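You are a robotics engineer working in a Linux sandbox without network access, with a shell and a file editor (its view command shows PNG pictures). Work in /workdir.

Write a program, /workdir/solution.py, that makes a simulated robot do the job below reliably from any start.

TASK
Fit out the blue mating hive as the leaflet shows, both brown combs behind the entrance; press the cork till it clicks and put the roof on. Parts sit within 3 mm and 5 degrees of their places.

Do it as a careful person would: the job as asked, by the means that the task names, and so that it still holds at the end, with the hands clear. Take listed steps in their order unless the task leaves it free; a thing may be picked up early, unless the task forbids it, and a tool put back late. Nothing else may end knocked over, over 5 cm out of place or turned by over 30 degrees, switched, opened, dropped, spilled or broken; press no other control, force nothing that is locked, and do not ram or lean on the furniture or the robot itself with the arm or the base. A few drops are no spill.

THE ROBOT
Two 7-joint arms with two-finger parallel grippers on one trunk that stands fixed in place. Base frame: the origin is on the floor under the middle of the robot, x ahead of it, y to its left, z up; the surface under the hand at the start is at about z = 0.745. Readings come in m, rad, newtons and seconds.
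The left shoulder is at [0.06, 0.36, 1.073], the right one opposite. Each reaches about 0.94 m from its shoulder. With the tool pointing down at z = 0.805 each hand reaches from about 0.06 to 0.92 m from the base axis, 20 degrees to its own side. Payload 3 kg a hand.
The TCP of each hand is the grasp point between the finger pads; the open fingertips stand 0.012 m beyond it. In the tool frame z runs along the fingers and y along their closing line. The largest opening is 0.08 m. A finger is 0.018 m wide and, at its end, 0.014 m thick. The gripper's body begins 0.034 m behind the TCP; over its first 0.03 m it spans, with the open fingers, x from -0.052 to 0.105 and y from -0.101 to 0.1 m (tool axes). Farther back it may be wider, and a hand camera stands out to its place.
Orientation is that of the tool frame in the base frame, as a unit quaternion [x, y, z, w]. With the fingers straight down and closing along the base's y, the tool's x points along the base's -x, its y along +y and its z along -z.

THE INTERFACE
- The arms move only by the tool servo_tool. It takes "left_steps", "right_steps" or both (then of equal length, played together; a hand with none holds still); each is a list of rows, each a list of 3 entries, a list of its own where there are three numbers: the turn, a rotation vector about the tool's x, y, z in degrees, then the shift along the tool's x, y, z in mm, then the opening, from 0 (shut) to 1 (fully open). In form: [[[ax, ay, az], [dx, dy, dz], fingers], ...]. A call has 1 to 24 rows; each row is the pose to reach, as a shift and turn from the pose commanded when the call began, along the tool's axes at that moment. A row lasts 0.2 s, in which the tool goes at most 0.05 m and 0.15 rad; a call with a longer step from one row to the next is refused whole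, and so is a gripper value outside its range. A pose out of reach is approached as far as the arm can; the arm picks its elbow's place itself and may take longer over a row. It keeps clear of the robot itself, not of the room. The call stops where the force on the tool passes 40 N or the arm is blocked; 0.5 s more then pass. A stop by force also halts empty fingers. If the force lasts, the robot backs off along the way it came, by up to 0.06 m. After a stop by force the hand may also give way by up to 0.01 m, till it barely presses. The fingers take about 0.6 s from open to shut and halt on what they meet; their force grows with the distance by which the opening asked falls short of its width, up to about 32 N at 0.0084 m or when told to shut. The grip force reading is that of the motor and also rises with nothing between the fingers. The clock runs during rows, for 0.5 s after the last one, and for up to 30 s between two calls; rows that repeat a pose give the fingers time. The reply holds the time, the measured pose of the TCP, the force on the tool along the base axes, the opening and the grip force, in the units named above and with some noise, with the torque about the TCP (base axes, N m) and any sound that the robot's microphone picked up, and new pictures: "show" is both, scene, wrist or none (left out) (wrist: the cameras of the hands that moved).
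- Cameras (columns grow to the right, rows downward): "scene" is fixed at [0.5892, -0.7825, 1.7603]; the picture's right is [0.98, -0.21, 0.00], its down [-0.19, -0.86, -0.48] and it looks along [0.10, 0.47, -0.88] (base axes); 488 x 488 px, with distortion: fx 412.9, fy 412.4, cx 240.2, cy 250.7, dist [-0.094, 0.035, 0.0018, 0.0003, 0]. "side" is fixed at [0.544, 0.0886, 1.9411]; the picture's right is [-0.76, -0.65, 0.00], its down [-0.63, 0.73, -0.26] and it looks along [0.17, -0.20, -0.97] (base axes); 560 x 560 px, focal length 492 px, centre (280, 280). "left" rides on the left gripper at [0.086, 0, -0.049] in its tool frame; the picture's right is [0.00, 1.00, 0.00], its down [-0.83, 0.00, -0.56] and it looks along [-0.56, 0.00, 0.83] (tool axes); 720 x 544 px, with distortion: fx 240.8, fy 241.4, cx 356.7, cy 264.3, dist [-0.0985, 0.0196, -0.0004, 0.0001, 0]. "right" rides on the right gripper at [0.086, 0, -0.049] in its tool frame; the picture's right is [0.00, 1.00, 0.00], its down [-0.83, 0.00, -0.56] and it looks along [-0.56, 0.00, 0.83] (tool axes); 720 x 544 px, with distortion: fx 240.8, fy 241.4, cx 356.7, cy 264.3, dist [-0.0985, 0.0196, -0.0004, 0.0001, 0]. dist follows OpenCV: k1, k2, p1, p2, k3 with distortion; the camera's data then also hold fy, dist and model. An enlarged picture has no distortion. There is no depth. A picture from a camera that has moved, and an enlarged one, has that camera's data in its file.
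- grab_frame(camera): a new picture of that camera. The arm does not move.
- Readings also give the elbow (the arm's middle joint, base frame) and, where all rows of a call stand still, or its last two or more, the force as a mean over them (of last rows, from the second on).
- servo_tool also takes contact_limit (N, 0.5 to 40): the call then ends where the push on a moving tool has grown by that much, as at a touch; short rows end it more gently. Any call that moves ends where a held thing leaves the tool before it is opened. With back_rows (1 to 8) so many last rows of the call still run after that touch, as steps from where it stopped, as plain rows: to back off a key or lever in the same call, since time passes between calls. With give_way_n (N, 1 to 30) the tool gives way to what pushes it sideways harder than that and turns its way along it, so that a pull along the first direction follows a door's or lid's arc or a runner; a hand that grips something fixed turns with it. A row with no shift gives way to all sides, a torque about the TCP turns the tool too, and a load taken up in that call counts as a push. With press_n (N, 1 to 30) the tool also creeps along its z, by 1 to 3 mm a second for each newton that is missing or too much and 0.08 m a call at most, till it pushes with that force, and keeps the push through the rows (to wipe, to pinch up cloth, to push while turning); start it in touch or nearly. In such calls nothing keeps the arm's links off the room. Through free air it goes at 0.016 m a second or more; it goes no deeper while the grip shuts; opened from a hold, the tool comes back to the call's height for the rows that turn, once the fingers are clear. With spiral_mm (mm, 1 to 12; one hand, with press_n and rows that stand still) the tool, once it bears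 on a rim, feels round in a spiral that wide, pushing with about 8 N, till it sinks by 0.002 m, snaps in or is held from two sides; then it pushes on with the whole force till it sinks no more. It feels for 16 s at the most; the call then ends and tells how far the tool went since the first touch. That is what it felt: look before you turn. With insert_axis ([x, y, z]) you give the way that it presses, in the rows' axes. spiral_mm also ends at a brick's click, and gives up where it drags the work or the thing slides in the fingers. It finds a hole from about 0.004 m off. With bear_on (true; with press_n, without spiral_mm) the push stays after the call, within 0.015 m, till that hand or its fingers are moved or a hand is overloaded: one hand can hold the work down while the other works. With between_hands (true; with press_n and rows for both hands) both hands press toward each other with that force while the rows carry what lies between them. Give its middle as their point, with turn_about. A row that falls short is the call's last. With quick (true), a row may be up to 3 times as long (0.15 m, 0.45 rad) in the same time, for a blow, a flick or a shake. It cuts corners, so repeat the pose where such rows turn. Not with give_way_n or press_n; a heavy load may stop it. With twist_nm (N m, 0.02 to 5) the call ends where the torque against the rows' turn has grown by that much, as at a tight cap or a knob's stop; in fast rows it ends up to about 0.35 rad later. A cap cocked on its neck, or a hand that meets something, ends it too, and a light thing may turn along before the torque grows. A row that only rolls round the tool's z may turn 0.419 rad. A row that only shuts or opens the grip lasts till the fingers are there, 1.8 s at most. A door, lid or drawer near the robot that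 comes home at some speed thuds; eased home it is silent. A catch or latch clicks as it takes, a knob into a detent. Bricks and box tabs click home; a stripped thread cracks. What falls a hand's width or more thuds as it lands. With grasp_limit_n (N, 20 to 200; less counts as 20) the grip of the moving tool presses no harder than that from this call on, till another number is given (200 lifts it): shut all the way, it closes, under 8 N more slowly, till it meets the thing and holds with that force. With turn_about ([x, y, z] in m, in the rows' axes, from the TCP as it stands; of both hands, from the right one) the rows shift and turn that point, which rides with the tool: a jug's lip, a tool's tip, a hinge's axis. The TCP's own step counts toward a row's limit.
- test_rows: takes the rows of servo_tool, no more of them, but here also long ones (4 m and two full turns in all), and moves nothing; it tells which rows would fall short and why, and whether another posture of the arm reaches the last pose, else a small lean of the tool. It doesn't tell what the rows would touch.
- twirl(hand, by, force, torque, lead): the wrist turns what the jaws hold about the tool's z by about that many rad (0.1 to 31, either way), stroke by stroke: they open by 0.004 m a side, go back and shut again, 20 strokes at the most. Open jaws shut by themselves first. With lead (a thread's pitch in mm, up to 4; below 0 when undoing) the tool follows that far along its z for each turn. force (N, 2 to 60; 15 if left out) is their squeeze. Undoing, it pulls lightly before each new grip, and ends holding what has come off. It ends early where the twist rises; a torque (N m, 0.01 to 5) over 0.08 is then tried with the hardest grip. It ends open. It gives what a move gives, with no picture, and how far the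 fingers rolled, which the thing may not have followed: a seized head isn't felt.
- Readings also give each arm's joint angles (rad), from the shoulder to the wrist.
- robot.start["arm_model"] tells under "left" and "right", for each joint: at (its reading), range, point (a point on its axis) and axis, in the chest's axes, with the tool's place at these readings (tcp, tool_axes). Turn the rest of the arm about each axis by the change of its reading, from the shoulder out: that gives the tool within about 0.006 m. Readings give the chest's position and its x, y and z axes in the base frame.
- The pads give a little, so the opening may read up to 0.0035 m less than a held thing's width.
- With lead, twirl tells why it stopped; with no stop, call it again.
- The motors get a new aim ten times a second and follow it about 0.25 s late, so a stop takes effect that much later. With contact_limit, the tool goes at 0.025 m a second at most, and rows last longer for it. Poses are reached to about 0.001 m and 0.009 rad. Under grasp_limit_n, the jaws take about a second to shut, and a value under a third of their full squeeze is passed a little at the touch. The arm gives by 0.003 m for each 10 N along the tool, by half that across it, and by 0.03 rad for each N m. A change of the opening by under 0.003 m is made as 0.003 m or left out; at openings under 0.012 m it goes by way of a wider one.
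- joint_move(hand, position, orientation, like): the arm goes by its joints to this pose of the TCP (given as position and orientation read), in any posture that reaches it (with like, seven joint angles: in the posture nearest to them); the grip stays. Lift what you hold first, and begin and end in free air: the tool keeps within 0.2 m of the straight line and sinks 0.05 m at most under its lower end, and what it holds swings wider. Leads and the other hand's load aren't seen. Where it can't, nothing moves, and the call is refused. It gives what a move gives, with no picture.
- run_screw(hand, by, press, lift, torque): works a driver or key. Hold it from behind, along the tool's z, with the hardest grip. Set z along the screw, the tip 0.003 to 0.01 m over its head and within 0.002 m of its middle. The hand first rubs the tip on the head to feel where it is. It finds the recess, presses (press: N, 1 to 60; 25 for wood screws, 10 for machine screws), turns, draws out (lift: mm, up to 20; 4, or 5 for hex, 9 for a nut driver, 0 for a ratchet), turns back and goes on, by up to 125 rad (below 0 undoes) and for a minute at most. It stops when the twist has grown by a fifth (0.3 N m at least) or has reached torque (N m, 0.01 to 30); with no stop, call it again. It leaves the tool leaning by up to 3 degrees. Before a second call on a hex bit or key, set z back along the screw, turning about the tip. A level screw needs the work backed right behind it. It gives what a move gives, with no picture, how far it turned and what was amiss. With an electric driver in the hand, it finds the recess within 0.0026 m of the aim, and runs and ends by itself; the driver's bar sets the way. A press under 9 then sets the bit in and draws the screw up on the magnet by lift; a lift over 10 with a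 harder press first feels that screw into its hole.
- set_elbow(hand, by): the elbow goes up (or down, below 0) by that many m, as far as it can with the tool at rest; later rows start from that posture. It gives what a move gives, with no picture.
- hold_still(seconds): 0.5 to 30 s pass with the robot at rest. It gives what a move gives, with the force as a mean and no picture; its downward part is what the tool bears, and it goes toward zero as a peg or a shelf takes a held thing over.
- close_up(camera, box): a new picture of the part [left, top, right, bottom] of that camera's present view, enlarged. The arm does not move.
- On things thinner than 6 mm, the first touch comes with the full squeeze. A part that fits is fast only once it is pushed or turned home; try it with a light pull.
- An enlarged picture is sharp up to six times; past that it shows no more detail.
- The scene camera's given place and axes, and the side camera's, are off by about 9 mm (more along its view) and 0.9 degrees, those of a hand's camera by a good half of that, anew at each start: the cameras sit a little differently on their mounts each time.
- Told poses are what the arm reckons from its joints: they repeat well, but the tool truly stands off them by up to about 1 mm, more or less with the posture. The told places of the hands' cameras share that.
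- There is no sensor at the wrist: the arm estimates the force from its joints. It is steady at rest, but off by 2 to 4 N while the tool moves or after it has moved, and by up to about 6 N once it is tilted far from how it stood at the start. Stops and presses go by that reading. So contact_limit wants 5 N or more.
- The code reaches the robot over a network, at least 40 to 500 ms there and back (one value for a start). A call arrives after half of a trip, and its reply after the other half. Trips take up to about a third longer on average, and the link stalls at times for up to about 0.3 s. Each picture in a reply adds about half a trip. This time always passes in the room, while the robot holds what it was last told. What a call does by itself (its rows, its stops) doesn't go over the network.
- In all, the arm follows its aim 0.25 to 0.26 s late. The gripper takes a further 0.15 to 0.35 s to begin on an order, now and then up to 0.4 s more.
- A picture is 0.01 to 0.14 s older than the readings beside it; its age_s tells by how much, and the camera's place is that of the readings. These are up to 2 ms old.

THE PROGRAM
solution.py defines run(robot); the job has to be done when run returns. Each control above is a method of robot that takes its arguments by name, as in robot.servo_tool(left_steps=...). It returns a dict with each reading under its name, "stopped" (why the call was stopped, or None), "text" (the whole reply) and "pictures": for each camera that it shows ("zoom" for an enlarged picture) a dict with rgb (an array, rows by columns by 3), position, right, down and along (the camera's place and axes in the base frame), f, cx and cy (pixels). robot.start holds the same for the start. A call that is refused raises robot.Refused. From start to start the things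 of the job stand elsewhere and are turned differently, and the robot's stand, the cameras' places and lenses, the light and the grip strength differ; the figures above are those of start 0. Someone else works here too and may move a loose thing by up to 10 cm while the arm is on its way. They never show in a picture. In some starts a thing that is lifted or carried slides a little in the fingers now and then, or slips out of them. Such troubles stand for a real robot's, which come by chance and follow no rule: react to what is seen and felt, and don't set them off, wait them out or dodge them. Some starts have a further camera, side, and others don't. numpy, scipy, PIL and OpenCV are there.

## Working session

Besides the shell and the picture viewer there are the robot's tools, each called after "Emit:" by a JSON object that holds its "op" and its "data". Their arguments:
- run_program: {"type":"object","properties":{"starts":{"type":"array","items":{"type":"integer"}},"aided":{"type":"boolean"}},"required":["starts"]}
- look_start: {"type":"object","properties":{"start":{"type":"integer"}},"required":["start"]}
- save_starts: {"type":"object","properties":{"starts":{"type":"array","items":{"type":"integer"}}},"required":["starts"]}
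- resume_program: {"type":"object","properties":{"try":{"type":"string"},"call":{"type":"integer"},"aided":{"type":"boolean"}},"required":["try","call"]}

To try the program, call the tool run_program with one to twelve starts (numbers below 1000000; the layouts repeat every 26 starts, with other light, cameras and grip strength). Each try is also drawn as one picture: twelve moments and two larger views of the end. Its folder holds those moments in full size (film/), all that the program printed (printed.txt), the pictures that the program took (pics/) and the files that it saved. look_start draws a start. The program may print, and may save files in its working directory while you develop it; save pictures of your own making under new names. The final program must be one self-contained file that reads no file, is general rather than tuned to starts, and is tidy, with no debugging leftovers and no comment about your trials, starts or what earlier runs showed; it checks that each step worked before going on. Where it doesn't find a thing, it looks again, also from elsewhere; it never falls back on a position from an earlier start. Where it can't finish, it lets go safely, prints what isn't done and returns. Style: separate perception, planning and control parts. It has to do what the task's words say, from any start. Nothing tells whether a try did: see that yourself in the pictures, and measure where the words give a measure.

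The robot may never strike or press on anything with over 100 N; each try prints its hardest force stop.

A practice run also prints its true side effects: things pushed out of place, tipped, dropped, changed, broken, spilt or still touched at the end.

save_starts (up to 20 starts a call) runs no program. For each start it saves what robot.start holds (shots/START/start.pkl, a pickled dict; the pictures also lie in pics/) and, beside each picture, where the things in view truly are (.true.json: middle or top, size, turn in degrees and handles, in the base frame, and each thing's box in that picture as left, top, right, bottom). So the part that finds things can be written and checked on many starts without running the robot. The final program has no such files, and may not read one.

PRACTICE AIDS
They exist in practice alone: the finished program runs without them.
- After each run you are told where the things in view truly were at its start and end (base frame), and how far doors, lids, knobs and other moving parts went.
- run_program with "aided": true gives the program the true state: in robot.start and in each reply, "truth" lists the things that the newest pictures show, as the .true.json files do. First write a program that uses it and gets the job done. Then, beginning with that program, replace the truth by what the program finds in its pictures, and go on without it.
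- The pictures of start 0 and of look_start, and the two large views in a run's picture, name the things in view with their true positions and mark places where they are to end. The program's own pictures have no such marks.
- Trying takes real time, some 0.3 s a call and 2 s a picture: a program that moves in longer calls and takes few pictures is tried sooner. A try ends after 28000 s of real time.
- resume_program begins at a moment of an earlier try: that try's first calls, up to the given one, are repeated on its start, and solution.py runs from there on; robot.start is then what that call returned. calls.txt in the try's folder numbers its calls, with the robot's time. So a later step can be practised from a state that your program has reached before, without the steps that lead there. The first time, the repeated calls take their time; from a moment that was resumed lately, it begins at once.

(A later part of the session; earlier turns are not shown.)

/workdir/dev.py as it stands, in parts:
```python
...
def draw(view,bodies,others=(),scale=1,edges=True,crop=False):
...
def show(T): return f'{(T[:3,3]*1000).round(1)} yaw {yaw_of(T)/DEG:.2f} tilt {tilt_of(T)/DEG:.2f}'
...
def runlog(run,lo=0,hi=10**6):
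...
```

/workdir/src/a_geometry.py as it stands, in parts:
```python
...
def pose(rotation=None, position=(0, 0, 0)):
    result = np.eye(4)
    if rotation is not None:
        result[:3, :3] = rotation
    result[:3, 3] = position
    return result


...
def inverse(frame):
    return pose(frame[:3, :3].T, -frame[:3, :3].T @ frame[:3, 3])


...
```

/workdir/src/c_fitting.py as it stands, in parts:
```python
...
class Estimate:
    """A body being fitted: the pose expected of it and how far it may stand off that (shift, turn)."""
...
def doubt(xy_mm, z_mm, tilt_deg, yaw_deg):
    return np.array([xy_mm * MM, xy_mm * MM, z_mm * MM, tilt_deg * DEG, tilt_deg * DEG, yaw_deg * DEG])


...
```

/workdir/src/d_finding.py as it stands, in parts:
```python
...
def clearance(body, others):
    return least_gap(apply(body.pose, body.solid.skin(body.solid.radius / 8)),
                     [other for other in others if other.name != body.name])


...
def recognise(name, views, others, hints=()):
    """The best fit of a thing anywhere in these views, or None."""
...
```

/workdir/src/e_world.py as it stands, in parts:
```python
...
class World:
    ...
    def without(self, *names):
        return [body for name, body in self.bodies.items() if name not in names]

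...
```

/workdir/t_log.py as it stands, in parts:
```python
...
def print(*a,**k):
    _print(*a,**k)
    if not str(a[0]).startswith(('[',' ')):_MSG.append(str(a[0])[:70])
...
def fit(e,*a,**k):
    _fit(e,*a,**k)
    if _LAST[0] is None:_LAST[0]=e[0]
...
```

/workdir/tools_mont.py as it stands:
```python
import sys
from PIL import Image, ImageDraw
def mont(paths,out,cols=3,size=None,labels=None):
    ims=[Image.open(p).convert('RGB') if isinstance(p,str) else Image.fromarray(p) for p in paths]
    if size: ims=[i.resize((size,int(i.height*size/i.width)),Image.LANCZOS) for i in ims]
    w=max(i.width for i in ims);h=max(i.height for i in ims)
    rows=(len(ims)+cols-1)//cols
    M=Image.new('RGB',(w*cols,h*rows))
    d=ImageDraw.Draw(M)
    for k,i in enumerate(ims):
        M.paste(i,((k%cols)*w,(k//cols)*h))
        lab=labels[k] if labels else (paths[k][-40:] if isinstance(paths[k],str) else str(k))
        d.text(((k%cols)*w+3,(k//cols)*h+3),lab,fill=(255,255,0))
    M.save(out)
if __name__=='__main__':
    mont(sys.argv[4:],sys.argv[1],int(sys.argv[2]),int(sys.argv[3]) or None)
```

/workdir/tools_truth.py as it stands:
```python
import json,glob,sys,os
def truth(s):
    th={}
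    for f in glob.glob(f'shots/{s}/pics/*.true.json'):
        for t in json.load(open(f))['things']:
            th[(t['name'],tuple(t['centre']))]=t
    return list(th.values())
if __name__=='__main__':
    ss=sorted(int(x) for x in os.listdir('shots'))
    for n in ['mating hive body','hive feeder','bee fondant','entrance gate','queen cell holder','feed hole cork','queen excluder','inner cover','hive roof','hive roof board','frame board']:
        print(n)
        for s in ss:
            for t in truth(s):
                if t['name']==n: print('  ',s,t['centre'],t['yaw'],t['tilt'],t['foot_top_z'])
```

```bash
cd /workdir; cat dev.py | cut -c1-200 | head -40; sed -n '1,/^def best_fit/p' src/d_finding.py | sed -n '1,215p'; sed -n '/^def recognise/,$p' src/d_finding.py; grep -n '"white"' src/b_models.py | head -3
```

```text
"""development helpers: load the source parts, draw overlays, fit shape parameters"""
import glob,json,os,pickle,sys,time
from PIL import Image, ImageDraw
from tools_mont import mont
for _f in sorted(glob.glob('/workdir/src/*.py')): exec(compile(open(_f).read(),_f,'exec'))
from base import load
np.set_printoptions(suppress=True,linewidth=170,precision=3)
TOLD=pose(np.array([[0,1,0],[-0.8275,0,-0.5614],[-0.5614,0,0.8275]]).T,(0.08635,0,-0.0484))
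def picview(path,mount,opening=0.08):
    v=View(load(path),mount)
    v.tool=v.told@inverse(TOLD)
    if opening is not None: v.robot_parts=[Body('gripper',gripper_solid(opening),v.tool)]
    return v
def draw(view,bodies,others=(),scale=1,edges=True,crop=False):
    im=cv2.resize(view.rgb,None,fx=scale,fy=scale,interpolation=cv2.INTER_CUBIC).copy();allp=[]
    for b in bodies:
        s=outline(b,view,[o for o in list(bodies)+list(others) if o is not b and o.name!=b.name],1500)
        if not len(s.local): continue
        px=view.project(apply(b.pose,s.local));allp.append(px)
        off,w,tt=find_edges(view,px,s,3);w=w*tt
        for p,o,ww in zip(px,off,w):
            c=(0,255,0) if abs(o)<1.3 and ww>0.3 else (255,0,255)
            cv2.circle(im,tuple(int(round(a*16)) for a in (p*scale-0.5)),12,c,-1,cv2.LINE_AA,4)
    if crop and allp:
        a=np.vstack(allp)*scale;lo=np.maximum(a.min(0)-20,0).astype(int);hi=(a.max(0)+20).astype(int);im=im[lo[1]:hi[1],lo[0]:hi[0]]
    return im
def show(T): return f'{(T[:3,3]*1000).round(1)} yaw {yaw_of(T)/DEG:.2f} tilt {tilt_of(T)/DEG:.2f}'
def showm(m): return f'{(m.error[:3]*1000).round(2)} {(m.error[3:]/DEG).round(3)}'
NAMES={'hive':'mating hive body','frame board':'frame board','roof board':'hive roof board','feeder':'hive feeder','fondant':'bee fondant','excluder':'queen excluder','gate':'entrance gate','inner cov
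from tools_truth import truth
EXTRA={(1,'roof board'):(.773,.157,-73),(1,'frame board'):(.73,-.545,-90),(2,'roof board'):(.805,.155,-82),(4,'roof board'):(.772,.133,-85),(8,'roof board'):(.85,.27,-90),(8,'frame board'):(.78,-.445,
def true_of(s,name):
    r=[t for t in truth(s) if t['name']==NAMES[name if name in NAMES else name.split()[0]]]
    if not r: x,y,a=EXTRA[s,name];r=[dict(centre=[x,y,.79 if name=='frame board' else .751],yaw=a,tilt=0)]
    return r
def miss(s,name,T):
    m=apply(T,KINDS[name].solid.centre);t=min(true_of(s,name),key=lambda t:norm(m-t['centre']))
    per=360/KINDS[name].spins;dy=(np.arctan2(T[1,0],T[0,0])/DEG-t['yaw']+per/2)%per-per/2
    return (m-t['centre'])*1000,dy,tilt_of(T)/DEG-t['tilt']
def sm(s,name,T):
# ======================================================================================
# Perception, part 2: guessing where a thing is, and picking the guess that fits
# ======================================================================================

WORK_AREA = np.array([[0.42, -0.9], [1.1, 0.55]])
DIRECTIONS = 12


def set_down(solid, at, level):
    return moved(at, EZ * (level - apply(at, solid.points)[:, 2].min()))


@functools.lru_cache(maxsize=None)
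def level_edges(solid, up):
    """For a solid lying with this direction up: its pose, points on the rims of its top faces, their directions."""
    lying = set_down(solid, pose(align(up, EZ)), 0)
    normals = solid.edge_normals @ lying[:3, :3].T
    rims = (normals[..., 2].max(1) > 0.999) & (normals[..., 2].min(1) < 0.99)
    ends, outward = apply(lying, solid.points[solid.edge_ends[rims]]), unit(normals[rims].sum(1) * (1, 1, 0))
    lengths = np.linalg.norm(ends[:, 1] - ends[:, 0], axis=1)
    along = (np.arange(140) + 0.5) / 140 * lengths.sum()
    edge = np.searchsorted(np.cumsum(lengths), along)
    share = (np.cumsum(lengths)[edge] - along) / lengths[edge]
    points, outward = ends[edge, 0] + share[:, None] * (ends[edge, 1] - ends[edge, 0]), outward[edge]
    beside = points + 0.3 * MM * np.array([EZ - outward, outward + 0.03 * EZ])
    bare = (solid.gaps(apply(inverse(lying), beside), MM) > 0).all(0)
    return lying, points[bare], np.arctan2(outward[bare, 0], -outward[bare, 1])


def edge_evidence(view, hidden, level, corner, shape, step):
    """A plan of the edges in a view, one layer for each direction, as if they all lay at this level."""
    pixels, tangents, plainness = view.edges
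    points = view.on_level(pixels, level)
    way = view.on_level(pixels + tangents, level) - points
    layers = np.arctan2(way[:, 1], way[:, 0]) / np.pi * DIRECTIONS
    cells = np.rint((points[:, :2] - corner) / step).astype(int)
    inside = np.all((cells >= 0) & (cells < shape), axis=1) & ~hidden[tuple(pixels.astype(int).T[::-1])]
    evidence = np.zeros((DIRECTIONS, *shape), np.float32)
    for rounded in (np.floor, np.ceil):
        index = (rounded(layers[inside]).astype(int) % DIRECTIONS, *cells[inside].T)
        np.maximum.at(evidence, index, plainness[inside])
    wide = np.array([cv2.blur(cv2.dilate(layer, np.ones((3, 3))), (3, 3)) for layer in evidence])
    return wide - 0.8 * np.array([cv2.blur(layer, (11, 11)) for layer in wide])


def scan(kind, up, view, others, base, count):
    """Poses on a level base at which the rims of the thing's top faces lie on edges of the picture."""
    lying, points, angles = level_edges(kind.solid, tuple(up))
    radius = np.linalg.norm(points[:, :2], axis=1).max()
    step = float(np.clip(radius / 22, 1.5 * MM, 4 * MM))
    seen = view.on_level(np.array(list(itertools.product(*zip((0, 0), view.size)))), base)[:, :2]
    low, high = np.clip(seen.min(0), *WORK_AREA), np.clip(seen.max(0), *WORK_AREA)
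    rim, shape = int(radius / step) + 2, ((high - low) / step).astype(int) + 1
    levels = np.round(points[:, 2] / step) * step
    hidden = view.covered(others, lambda _, corners: corners[:, 2].max() > base + levels.max())
    evidence = {level: edge_evidence(view, hidden, base + level, low - rim * step, shape + 2 * rim, step)
                for level in set(levels)}
    spins = kind.spins if abs(up[2]) > 0.9 else 1
    yaws = np.arange(0, 2 * np.pi / spins, 1.5 * step / radius) if spins < ROUND else [0.0]
    scores = np.zeros((len(yaws), *shape), np.float32)
    for score, yaw in zip(scores, yaws):
        cells = np.rint(points @ rot(EZ, yaw).T / step).astype(int) + rim
        layers = np.rint((angles + yaw) / np.pi * DIRECTIONS).astype(int) % DIRECTIONS
        for (x, y, _), layer, level in zip(cells, layers, levels):
            score += evidence[level][layer, x:x + shape[0], y:y + shape[1]]
    peaks = np.argwhere(scores == ndimage.maximum_filter(scores, 7, mode=("wrap", "nearest", "nearest")))
    peaks = peaks[np.argsort(-scores[tuple(peaks.T)])[:count]]
    return [upright(*(low + step * np.array([x, y])), base, yaws[k]) @ lying for k, x, y in peaks]


@dataclass(eq=False)
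class Blob:
    """A patch of a thing's colour in a view."""
    view: View
    rim: np.ndarray
    promise: float = 0.0    # how pure, compact and well sized it is, and how it stands out

    def spot(self, height=TABLE + 30 * MM):
        return self.view.on_level((self.rim.min(0) + self.rim.max(0)) / 2, height)

    def gap(self, other):
        """How near the lines of sight to two patches pass each other, over the table."""
        heights = TABLE + np.arange(0, 0.13, 0.01)[:, None]
        return np.linalg.norm(self.spot(heights) - other.spot(heights), axis=1).min()

    def tangent_planes(self):
        """Planes through the camera that touch the patch all round: outward normals and offsets."""
        angles = np.arange(16) * np.pi / 8
        ways = np.column_stack([np.cos(angles), np.sin(angles)])
        tips = self.rim[(self.rim @ ways.T).argmax(0)]
        extents = ((tips - self.view.centre) * ways).sum(1) + 0.5
        normals = unit(np.column_stack([ways, -extents / self.view.focal])) @ self.view.camera[:3, :3].T
        normals = normals[self.view.inside(tips, 2) | (self.view.inside(tips, 2).sum() < 6)]
        return normals, normals @ self.view.camera[:3, 3]


@functools.lru_cache(maxsize=None)
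def coloured_points(kind):
    return np.vstack([piece.points for piece in kind.solid.pieces if piece.material == kind.colour])


def purity(like, contour):
    """The mean likeness inside a contour, and in a ring round it."""
    low = np.maximum(contour.min((0, 1)) - 9, 0)
    part = like[tuple(map(slice, low[::-1], contour.max((0, 1))[::-1] + 10))]
    inside = cv2.fillPoly(np.zeros(part.shape, np.uint8), [contour - low], 1)
    ring = cv2.dilate(inside, np.ones((17, 17))) > cv2.dilate(inside, np.ones((7, 7)))
    return part[inside > 0].mean(), part[ring].sum() / max(ring.sum(), 1)


def blobs(kind, view, others):
    """The patches of the thing's colour that are about its size and aren't known things."""
    like, found = likeness(kind.colour, view.smooth), []
    explained = view.covered(others, lambda piece, _: piece.material == kind.colour)
    across = 2 * np.linalg.norm(coloured_points(kind) - coloured_points(kind).mean(0), axis=1).max()
    for strictness in (0.97, 0.85, 0.5):
        mask = ((like > strictness) & ~explained).astype(np.uint8)
        for operation, size in ((cv2.MORPH_CLOSE, 3), (cv2.MORPH_OPEN, 5)):
            mask = cv2.morphologyEx(mask, operation, np.ones((size, size)))
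        for contour in cv2.findContours(mask, cv2.RETR_EXTERNAL, cv2.CHAIN_APPROX_SIMPLE)[0]:
            blob, area = Blob(view, contour[:, 0] + 0.5), cv2.contourArea(contour)
            spot = blob.spot()
            size = np.sqrt(area) * view.pixel_size(spot) / across
            if 0.2 < size < 1.4 and np.all((spot[:2] > WORK_AREA[0]) & (spot[:2] < WORK_AREA[1])):
                inside, around = purity(like, contour)
                compactness = area / cv2.contourArea(cv2.convexHull(contour))
                blob.promise = (inside - around) * (inside * compactness) ** 2 * np.exp(-2 * np.log(size / 0.62) ** 2)
                found.append(blob)
    return found


@functools.lru_cache(maxsize=None)
def orientations(spins):
    """Rotations about 20 degrees apart that cover all the ways in which a thing can lie."""
    ups = [rot(EZ, azimuth) @ rot(EY, polar) @ EZ for polar in np.arange(9) * np.pi / 8
           for azimuth in np.arange(0, 2 * np.pi / spins - 1e-6, np.pi / 2 / max(round(4 * np.sin(polar)), 1e-6))]
    return np.array([rot(EZ, yaw) @ align(up, EZ) for up in ups for yaw in np.arange(18) * np.pi / 9])


def poses_from_blobs(kind, patches, count):
    """Two lists of poses at which the thing's coloured part fills these patches: lying square, and lying any way."""
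    normals, offsets = (np.concatenate(part) for part in zip(*(patch.tangent_planes() for patch in patches)))
    turns = orientations(kind.spins)
    room = offsets - (coloured_points(kind) @ turns.transpose(0, 2, 1) @ normals.T).max(1)
    lowest = (turns[:, 2] @ kind.solid.points.T).min(1)
    normals, room = np.vstack([normals, EZ]), np.column_stack([room, TABLE + BOARD / 2 - lowest])
    weights, scale = np.ones_like(room), 0.04 * kind.solid.radius + 0.5 * MM
    for _ in range(4):
        weights[:, -1] = 0.1
        weighted = normals.T * weights[:, None]
        places = np.linalg.solve(weighted @ normals, weighted @ room[..., None])[..., 0]
        beyond = (places @ normals.T - room) / scale
        weights = 1 / (1 + np.where(beyond > 0, beyond, beyond / 2) ** 2)
    costs = np.log1p(beyond ** 2).sum(1) + np.maximum(TABLE - places[:, 2] - lowest, 0) / (2 * MM)
    order = np.argsort(costs)
    square = order[np.abs(turns[order, 2]).max(1) > 0.99]
    return [[pose(turns[k], places[k]) for k in ranked[:count]] for ranked in (square, order)]


def colour_guesses(kind, views, others):
    """Lists of guesses for the most promising patches of the thing's colour."""
    found = [blobs(kind, view, others) for view in views] if kind.colour else []
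    ranked = sorted(itertools.chain(*found), key=lambda blob: -blob.promise)
    for rank in range(4):
        if ranked:
            same = [blob for blob in ranked if ranked[0].gap(blob) < 0.7 * kind.solid.radius]
            partners = list({blob.view: blob for blob in reversed(same)}.values())
            for patches in [partners, same[:1]][:min(len(partners), 2)]:
                yield from poses_from_blobs(kind, patches, 8 >> rank)
            ranked = [blob for blob in ranked if blob not in same]


def edge_guesses(kind, views, others):
    """A list of guesses for each view and each way in which the thing may lie flat."""
    base, count = (TABLE, 10) if kind.on_table else (TABLE + BOARD, 5 if kind.lid else 3)
    for view, up in itertools.product(views, kind.flats):
        turns = (0, np.pi) if kind.spins == 1 else (0,)
        yield [found @ pose(rot(up, turn)) for found in scan(kind, up, view, others, base, count) for turn in turns]


def interleaved(lists):
    return [item for rank in itertools.zip_longest(*lists) for item in rank if item is not None]


def offset_of(name, at, goal):
    """How far a thing stands off a pose: the way of its middle, and the angle."""
    kind = KINDS[name]
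    way = norm(apply(at, kind.solid.centre) - apply(goal, kind.solid.centre))
    if kind.spins == ROUND:
        return way, tilt_of(inverse(at) @ goal)
    return way, min(angle_between(at, twin) for twin in twins_of(name, goal))


def alike(name, first, second, way=5 * MM, angle=12 * DEG):
    return all(np.less(offset_of(name, first, second), (way, angle)))


def least_gap(points, bodies):
    """How near these points come to the table or the bodies; below zero where they sink in."""
    gaps = [body.solid.gaps(apply(inverse(body.pose), points), 30 * MM).min() for body in bodies]
    return min([points[..., 2].min() - TABLE, *gaps])


def clearance(body, others):
    return least_gap(apply(body.pose, body.solid.skin(body.solid.radius / 8)),
                     [other for other in others if other.name != body.name])


def trespasses(body, others):
    """Whether a thing that stands on the bare table would stand in another such thing."""
    footprint = apply(body.pose, body.solid.skin(body.solid.radius / 8) * (1, 1, 0) + 4 * MM * EZ)
    standing = [kind.solid for kind in KINDS.values() if kind.on_table]
    return body.solid in standing and least_gap(
        footprint, [other for other in others if other.solid in standing and other.name != body.name]) < -3 * MM

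def recognise(name, views, others, hints=()):
    """The best fit of a thing anywhere in these views, or None."""
    kind = KINDS[name]
    leeway = doubt(20, 0.2, 0.1, 10) if kind.on_table else doubt(20, 10, 15, 15)
    guesses = interleaved([hints, *edge_guesses(kind, views, others), *colour_guesses(kind, views, others)])
    best = best_fit(name, guesses, views, others, leeway, resting=not kind.on_table)
    if best and not (kind.on_table or kind.lid):
        best = best_fit(name, [best.body.pose, *tumbled(name, best.body.pose)], views, others, leeway, resting=True)
    return best
27:    "white": Colour(0, 400, (0.52, 0.20), (50, 90), False),
172:    "fondant": Kind(Solid([rounded((-17.7, 17.7), (-39, 39), (0, 66), 5, "white")]), "white", 2, [
```

```bash
cd /workdir; cat > t56.py <<'E'
from dev import *
V,ms=runlog('040_start66',72,180)
print(sorted(V))
ns=[n for n in sorted(V) if n in (74,76,78,80,82,84,86,88,90,134,136,174,176)]
w=V[82].world;others=w.without('fondant');views=[V[n] for n in ns]
e=recognise('fondant',[V[n] for n in (78,80,82)],others)
print(show(e.body.pose),e.body.middle,e.support,e.assent,clearance(e.body,others))
e=Estimate(e.body,doubt(10,10,10,10));fit([e],views,others,(5,3,2,1,.6))
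print(show(e.body.pose),e.body.middle,e.support,e.assent,clearance(e.body,others),e.body.pose[:3,:3], (inverse(w['hive'].pose)@e.body.pose))
pickle.dump(e.body.pose,open('/tmp/f66.pkl','wb'))
ims=[]
for n in (78,80,82,84,86,88):
    f=f'/tmp/d{n}.png';Image.fromarray(draw(V[n],[e.body],others,crop=True)).save(f);ims.append(f)
os.system('python3 tools_mont.py /tmp/m.jpg 3 450 '+' '.join(ims))
E
python3 t56.py
```

```text
[74, 76, 78, 80, 82, 85, 88, 90, 92, 94, 98, 100, 102, 104, 106, 108, 110, 112, 114, 117, 120, 123, 125, 128, 130, 132, 134, 136, 138, 140, 142, 145, 148, 150, 153, 155, 157, 159, 161, 163, 165, 168, 170, 172, 174, 176, 178, 180]
[ 676.1 -266.2  777.4] yaw 173.70 tilt 38.30 [ 0.678 -0.246  0.803] 0.3987939659538552 0.42579625103846064 0.0025687728296184334
[ 676.7 -266.3  777.5] yaw 174.40 tilt 38.40 [ 0.678 -0.246  0.803] 0.2336744387217772 0.42111381426751093 0.0025331108839373798 [[-0.996 -0.082  0.045]
 [ 0.092 -0.78   0.62 ]
 [-0.016  0.621  0.784]] [[ 0.007 -0.783  0.622 -0.08 ]
 [ 1.     0.013  0.005  0.013]
 [-0.012  0.622  0.783  0.033]
 [ 0.     0.     0.     1.   ]]Traceback (most recent call last):
  File "/workdir/t56.py", line 13, in <module>
    f=f'/tmp/d{n}.png';Image.fromarray(draw(V[n],[e.body],others,crop=True)).save(f);ims.append(f)
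                                            ~^^^
KeyError: 84
```

View /tmp/m.jpg

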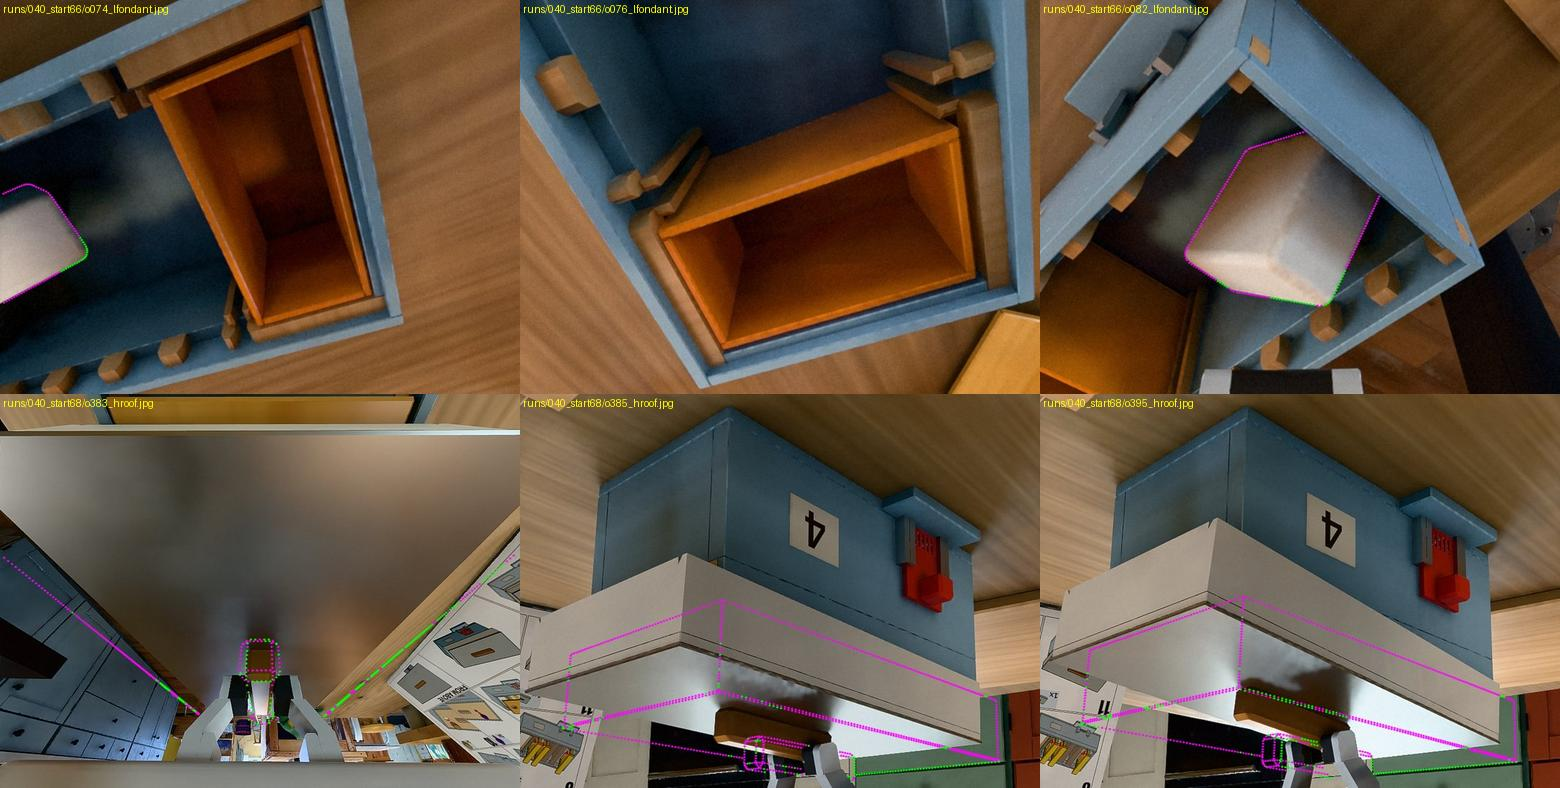

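```bash
cd /workdir && wc -l src/*.py && awk 'length>120{print FILENAME": "FNR}' src/*.py; cat src/e_world.py
```

```text
   244 src/a_geometry.py
   259 src/b_models.py
   291 src/c_fitting.py
   293 src/d_finding.py
   307 src/e_world.py
   135 src/f_kinematics.py
   190 src/g1_room.py
   210 src/g2_grasps.py
   149 src/g3_pushes.py
   228 src/g4_tight.py
   156 src/h_arm.py
   213 src/i_mover.py
   198 src/j_skills.py
   185 src/k_job.py
  3058 total
# ======================================================================================
# Perception, part 3: keeping track of the things
# ======================================================================================

HIVE_TOP = TABLE + KINDS["hive"].solid.high[2]
FAIR_SUPPORT, GOOD_SUPPORT = 0.38, 0.62
LEAST_WORTH = 40                # with fewer pixels of edge in view, a thing counts as hidden


class World:
    """What is known to stand on the table."""

    def __init__(self):
        self.bodies = {}
        self.bases = {}         # for each part that sits in another: that one
        self.unsure = set()     # things that may no longer be where they were seen
        self.table = None       # the sides of an area that is surely table top

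    def __getitem__(self, name):
        return self.bodies[name]

    def riders(self, name):
        return [part for rider, base in self.bases.items() if base == name for part in (rider, *self.riders(rider))]

    def root(self, name):
        return self.root(self.bases[name]) if name in self.bases else name

    def without(self, *names):
        return [body for name, body in self.bodies.items() if name not in names]

    def whole(self, name):
        """A thing as one body with the parts that sit in it."""
        back, parts = inverse(self[name].pose), [self[part] for part in (name, *self.riders(name))]
        return Body(name, Solid(piece.at(back @ part.pose) for part in parts for piece in part.solid.pieces),
                    self[name].pose)

    def put(self, name, at):
        """Note a thing's pose; what sits in it goes along."""
        if name in self.bodies:
            change = at @ inverse(self[name].pose)
            for rider in self.riders(name):
                self.bodies[rider] = body_of(rider, change @ self[rider].pose)
        self.bodies[name] = body_of(name, at)

    def copy(self):
        twin = World()
        twin.bodies, twin.bases, twin.table = dict(self.bodies), dict(self.bases), self.table
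        return twin

    def mark_table(self):
        """Take the area between the large things, as they stand now, for table top."""
        points = [body.corners if KINDS[name].on_table else body.middle
                  for name, body in self.bodies.items() if KINDS[name].on_table or KINDS[name].lid]
        self.table = ConvexHull(np.vstack(points)[:, :2]).equations

    def overhang(self, points):
        """How far each point lies outside the known table top."""
        return (points[..., :2] @ self.table[:, :2].T + self.table[:, 2]).max(-1)

    def table_spots(self):
        grid = np.array(list(itertools.product(*map(np.arange, *WORK_AREA, [15 * MM] * 2), [TABLE])))
        return grid[self.overhang(grid) < -10 * MM]

    def take(self, name):
        self.bases.pop(name, None)
        return self.bodies.pop(name)

    def goal(self, where):
        return self[where.base].pose @ where.seat if where.base else where.seat

    def stands(self, name):
        return STANDS.get(KINDS[name], []) if "frame board" in self.bodies else []

    def near_its_place(self, name):
        where = LEAFLET.get(name)
        if not where or not {name, where.base} <= self.bodies.keys():
            return False
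        return norm((self[name].middle - self[name].at(self.goal(where)).middle)[:2]) < 30 * MM

    @property
    def ceiling(self):
        """The height above which the way is free."""
        return max([HIVE_TOP, *(body.corners[:, 2].max() for body in self.bodies.values())])


def leeway_of(name):
    """How far a thing may stand off the pose noted for it, in a close look."""
    return doubt(4, 1, 0.3, 3) if KINDS[name].on_table else doubt(4, 2, 3, 4)


def fit_near(body, views, others):
    """The best fit of a known thing close to its pose."""
    if KINDS[body.name].on_table:
        body = body.at(upright(*body.pose[:2, 3], TABLE, yaw_of(body.pose)))
    narrow, wide = (Estimate(body, leeway_of(body.name)) for _ in range(2))
    fit([narrow], views, others, (2, 1.5, 1, 0.6, 0.5))
    fit([wide], views, others, (6, 4, 2, 1, 0.6, 0.5))
    return wide if wide.found_worth > 1.05 * narrow.found_worth else narrow


def search(world, name, views, hints=(), decoys=()):
    """The best fit of a thing anywhere in the views, or None; the hive is judged with the parts that sit in it."""
    others = world.without(name, *world.riders(name))
    found = recognise(name, views, [*others, *decoys], hints)
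    if found and name == "hive" and world.riders(name):
        whole, poses = world.whole(name), (*hints, found.body.pose, found.body.pose @ pose(rot(EZ, np.pi)))
        best = max((fit_near(whole.at(at), views, others) for at in poses), key=lambda e: e.found_worth * e.support)
        laden = world.copy()
        laden.put(name, best.body.pose)
        return fit_near(laden[name], views, laden.without(name))
    return found


def locate(world, name, views, strictness=1.0, decoys=()):
    """Look for a thing in its place and its stands, then anywhere in the views; notes it and gives its support."""
    noted = [world[name].pose] if name in world.bodies else []
    if world.near_its_place(name) and sits(world, name, LEAFLET[name], views, FAIR_SUPPORT):
        return GOOD_SUPPORT
    stands = [world.goal(stand) for stand in world.stands(name)]
    likely = stands + noted if world.near_its_place(name) or world.riders(name) else stands
    best = best_fit(name, likely, views, world.without(name), leeway_of(name))
    if best and (best.support < FAIR_SUPPORT or best.found_worth < LEAST_WORTH):
        best = None
    if not best or best.support < GOOD_SUPPORT:
        found = search(world, name, views, noted, decoys)
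        if not best or (found and found.support > best.support + 0.1 and not alike(
                name, found.body.pose, best.body.pose, 10 * MM, 30 * DEG)):
            best = found
    if not best or best.support < strictness * KINDS[name].least_support or trespasses(best.body, world.without()):
        return 0.0
    world.put(name, best.body.pose)
    world.bases.pop(name, None)
    if any(alike(name, best.body.pose, stand, 8 * MM) for stand in stands):
        world.bases[name] = "frame board"
    elif world.near_its_place(name):
        settle(world, name, LEAFLET[name])
    return best.support


def follow(world, name, views):
    """Whether a thing may still stand where it was noted; if it shows there, its pose is made more exact."""
    near = fit_near(world[name], views, world.without(name))
    if near.expected_worth < LEAST_WORTH:
        return True
    if near.support < GOOD_SUPPORT and world.root(name) in (name, "frame board"):
        far = search(world, name, views)
        if (far and far.support > max(near.assent + 0.1, KINDS[name].least_support)
                and far.found_worth > near.found_worth and not alike(name, far.body.pose, near.body.pose, 8 * MM)):
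            if not KINDS[name].on_table or alike(name, far.body.pose, near.body.pose, 0.15, 60 * DEG):
                world.put(name, far.body.pose)
            return False
    if near.assent >= FAIR_SUPPORT:
        world.put(name, near.body.pose)
    return near.assent >= FAIR_SUPPORT


def fit_with_play(body, views, others):
    """The pose of a part that lies level in its seat, a millimetre or two off the given pose."""
    fits = [Estimate(body.at(body.pose @ shift(x * MM, y * MM)), doubt(1.5, 0.05, 0.05, 1.5))
            for x, y in ((0, 0), (2, 0), (-2, 0), (0, 2), (0, -2))]
    for estimate in fits:
        fit([estimate], views, others, (2, 1.5, 1, 0.6, 0.5))
    return max(fits, key=lambda estimate: estimate.found_worth)


def follow_base(world, name, views):
    """Like follow, for a thing that others go into and that may itself sit, with some play, in the hive."""
    root = world.root(name)
    there = follow(world, root, views)
    if name != root:
        estimate = fit_with_play(world[name], views, world.without(name))
        if estimate.assent >= FAIR_SUPPORT and (there or estimate.found_worth > LEAST_WORTH):
            world.put(name, estimate.body.pose)
            return True
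    return there


def support_in(view, body):
    estimate = Estimate(body, doubt(0.1, 0.1, 0.1, 0.1))
    fit([estimate], [view], (), (0.6,))
    return estimate.support


def agree(mount, sightings):
    """Set a mount so that its views show one upright thing; each comes with the thing's pose in its camera's axes."""
    def misfit(values):
        mount.error, back = values[:6] * mount.doubt, inverse(upright(*values[6:8] * MM, TABLE, values[8] * DEG))
        offs = [back @ view.camera @ seen for view, seen in sightings]
        return np.concatenate([values[:6], *(np.r_[off[:3, 3] / MM, rotvec(off) / (0.3 * DEG)] for off in offs)])

    starts = [view.told @ seen for view, seen in sightings]
    best = min((least_squares(misfit, np.r_[np.zeros(6), at[:2, 3] / MM, yaw_of(at) / DEG], loss="cauchy", f_scale=3)
                for at in starts), key=lambda result: result.cost).x
    mount.error = best[:6] * mount.doubt
    return upright(*best[6:8] * MM, TABLE, best[8] * DEG)


def fit_mount(mount, hive, near_views, far_views):
    """Set a camera's mount from its views of the hive; gives the hive as they show it, or None if they don't."""
    mount.error, sightings = np.zeros(6), []
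    for view in near_views:
        guesses = [hive.pose, *interleaved(edge_guesses(KINDS["hive"], [view], ()))]
        found = best_fit("hive", guesses, [view], (), doubt(20, 8, 1.5, 10))
        if found.support > FAIR_SUPPORT:
            sightings.append((view, inverse(view.told) @ found.body.pose))
    if not sightings or len(near_views) < 2:
        return None
    estimate, results = Estimate(hive.at(agree(mount, sightings)), doubt(15, 0.05, 0.02, 5)), []
    for views in (near_views, near_views + far_views):
        for _ in range(2):
            fit([estimate], views, (), (5, 3, 2, 1.2, 0.7, 0.6), [mount], 300)
        results.append((min(support_in(view, estimate.body) for view in near_views), estimate.body.pose, mount.error))
    support, at, mount.error = results[int(results[1][0] > 0.9 * results[0][0])]
    if support < 0.5:
        mount.error = np.zeros(6)
        return None
    return hive.at(at)


def pin(view, body, others):
    """Move a view's camera a little, so that it agrees with a body's noted pose; tells whether it then does."""
    view.told, view.mount = view.camera, Mount([1.5 * MM] * 3, 0.25 * DEG)
    estimate = Estimate(body, doubt(0.02, 0.02, 0.01, 0.01))
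    fit([estimate], [view], others, (5, 3, 2, 1, 0.7, 0.6), [view.mount])
    return estimate.assent >= FAIR_SUPPORT


def fit_load(load, tool, views, others):
    """The pose of the part in the fingers, where it may have slid or swung about their closing line."""
    leeway = np.array([2 * MM, 0.5 * MM, 2.5 * MM, 1 * DEG, 4 * DEG, 1 * DEG])
    in_hand, estimates = inverse(tool) @ load.pose, []
    swings = [moved(tool @ pose(rot(EY, swing * DEG)) @ in_hand, -EZ * slide * MM)
              for swing, slide in itertools.product((0, -8, 8, -18, 18, -30, 30), (0, 7))]
    slides = [tool @ shift(*way * 7 * MM) @ in_hand for way in (EX, -EX, EZ, -EZ)]
    for guess in swings + slides:
        estimates.append(Estimate(load.at(guess), leeway, tool[:3, :3], inverse(in_hand)[:3, 3]))
        fit(estimates[-1:], views, others, (5, 3, 2, 1, 0.6, 0.4))
        if estimates[0].support > GOOD_SUPPORT:
            break
    best = max(estimates, key=lambda estimate: estimate.found_worth * estimate.support)
    return best if best.support > estimates[0].support + 0.1 else estimates[0]


def is_down(body, seat):
    """Whether a part has gone all the way down into a seat, whose walls then hold it in place."""
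    level = abs((body.middle - body.at(seat).middle)[2]) < 2.2 * MM
    plumb = abs(body.pose[:3, 2] @ seat[:3, 2]) > np.cos(4 * DEG)
    return level and plumb and alike(body.name, body.pose, seat, 8 * MM, 9 * DEG)


def settle(world, name, where):
    """Note whether a part is down in a place; if so it lies level there, off its seat only by its play."""
    body, seat = world[name], world.goal(where)
    world.bases.pop(name, None)
    if is_down(body, seat):
        twin = min(twins_of(name, seat), key=lambda twin: angle_between(twin, body.pose))
        level = body.at(twin @ pose(rot(EZ, yaw_of(inverse(twin) @ body.pose))))
        world.put(name, moved(level.pose, (body.middle - level.middle) * (1, 1, 0)))
        world.bases[name] = where.base


def fit_pale_top(body, views, walls):
    """The pose of a pale part between darker walls, where its edges are soft, from the patch that its top makes."""
    solid = body.solid
    spans = [np.arange(-half - 4 * MM, half + 4.3 * MM, 0.7 * MM) for half in solid.high[:2]]
    grid = np.array(list(itertools.product(*spans, [solid.high[2] - 1.5 * MM])))
    points, pale, seen = apply(body.pose, grid), np.zeros(len(grid)), np.zeros(len(grid))
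    for view in views:
        pixels, ways = view.project(points), np.linalg.norm(points - view.camera[:3, 3], axis=1)
        shown = view.inside(pixels) & (view.hits(pixels, walls[0], walls[1:])[0] > ways + 1 * MM)
        if shown.any():
            rgb = view.sample(view.smooth, pixels[shown])
            white = max(np.percentile(rgb.min(1), 70), 0.45 * np.percentile(rgb.max(1), 70), 1)
            pale[shown] += ramp(rgb.min(1) / white, 0.15, 0.45)
            seen += shown

    def change(values):
        return upright(*values[:2] * MM, 0, values[2] * DEG)

    def patch(values):
        return seen * ramp(solid.gaps(apply(inverse(change(values)), grid), 1 * MM), 0.8 * MM, -0.6 * MM)
    best = least_squares(lambda values: np.r_[patch(values) - pale, 0.3 * values], np.zeros(3)).x
    common, either = np.minimum(patch(best), pale).sum(), np.maximum(patch(best), pale).sum() + 1
    return Estimate(body.at(body.pose @ change(best)), doubt(1, 0, 0, 1), expected_worth=either / 10,
                    found_worth=either / 10 * (common / either) ** 5)


def fit_seated(world, name, where, views):
    """The pose of a part that was let go at a place: in its seat, unless it is plainly higher up or aslant."""
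    seat, middle, others = world.goal(where), KINDS[name].solid.centre, world.without(name)
    seated = (fit_pale_top if where.roomy else fit_with_play)(body_of(name, seat), views, others)
    guesses = [moved(seat, EZ * height) for height in (0, 6 * MM, 13 * MM, where.entry)]
    guesses += [moved(seat, EZ * 6 * MM) @ pose(rot(axis, angle * DEG), middle) @ shift(*-middle)
                for axis in (EX, EY) for angle in (-14, 14)]
    caught = best_fit(name, guesses, views, others, doubt(4, 4, 6, 6))
    return caught if caught and caught.support > max(seated.support + 0.1, FAIR_SUPPORT) else seated


def sits(world, name, where, views, least_support):
    """Whether a part that was let go at a place has gone down into it; notes its pose if it shows there."""
    follow_base(world, where.base, views)
    estimate = fit_seated(world, name, where, views)
    if estimate.support <= least_support and colour_share(estimate.body, views, world.without(), 0.7) <= 0.5:
        return False
    world.put(name, estimate.body.pose)
    settle(world, name, where)
    return name in world.bases
```

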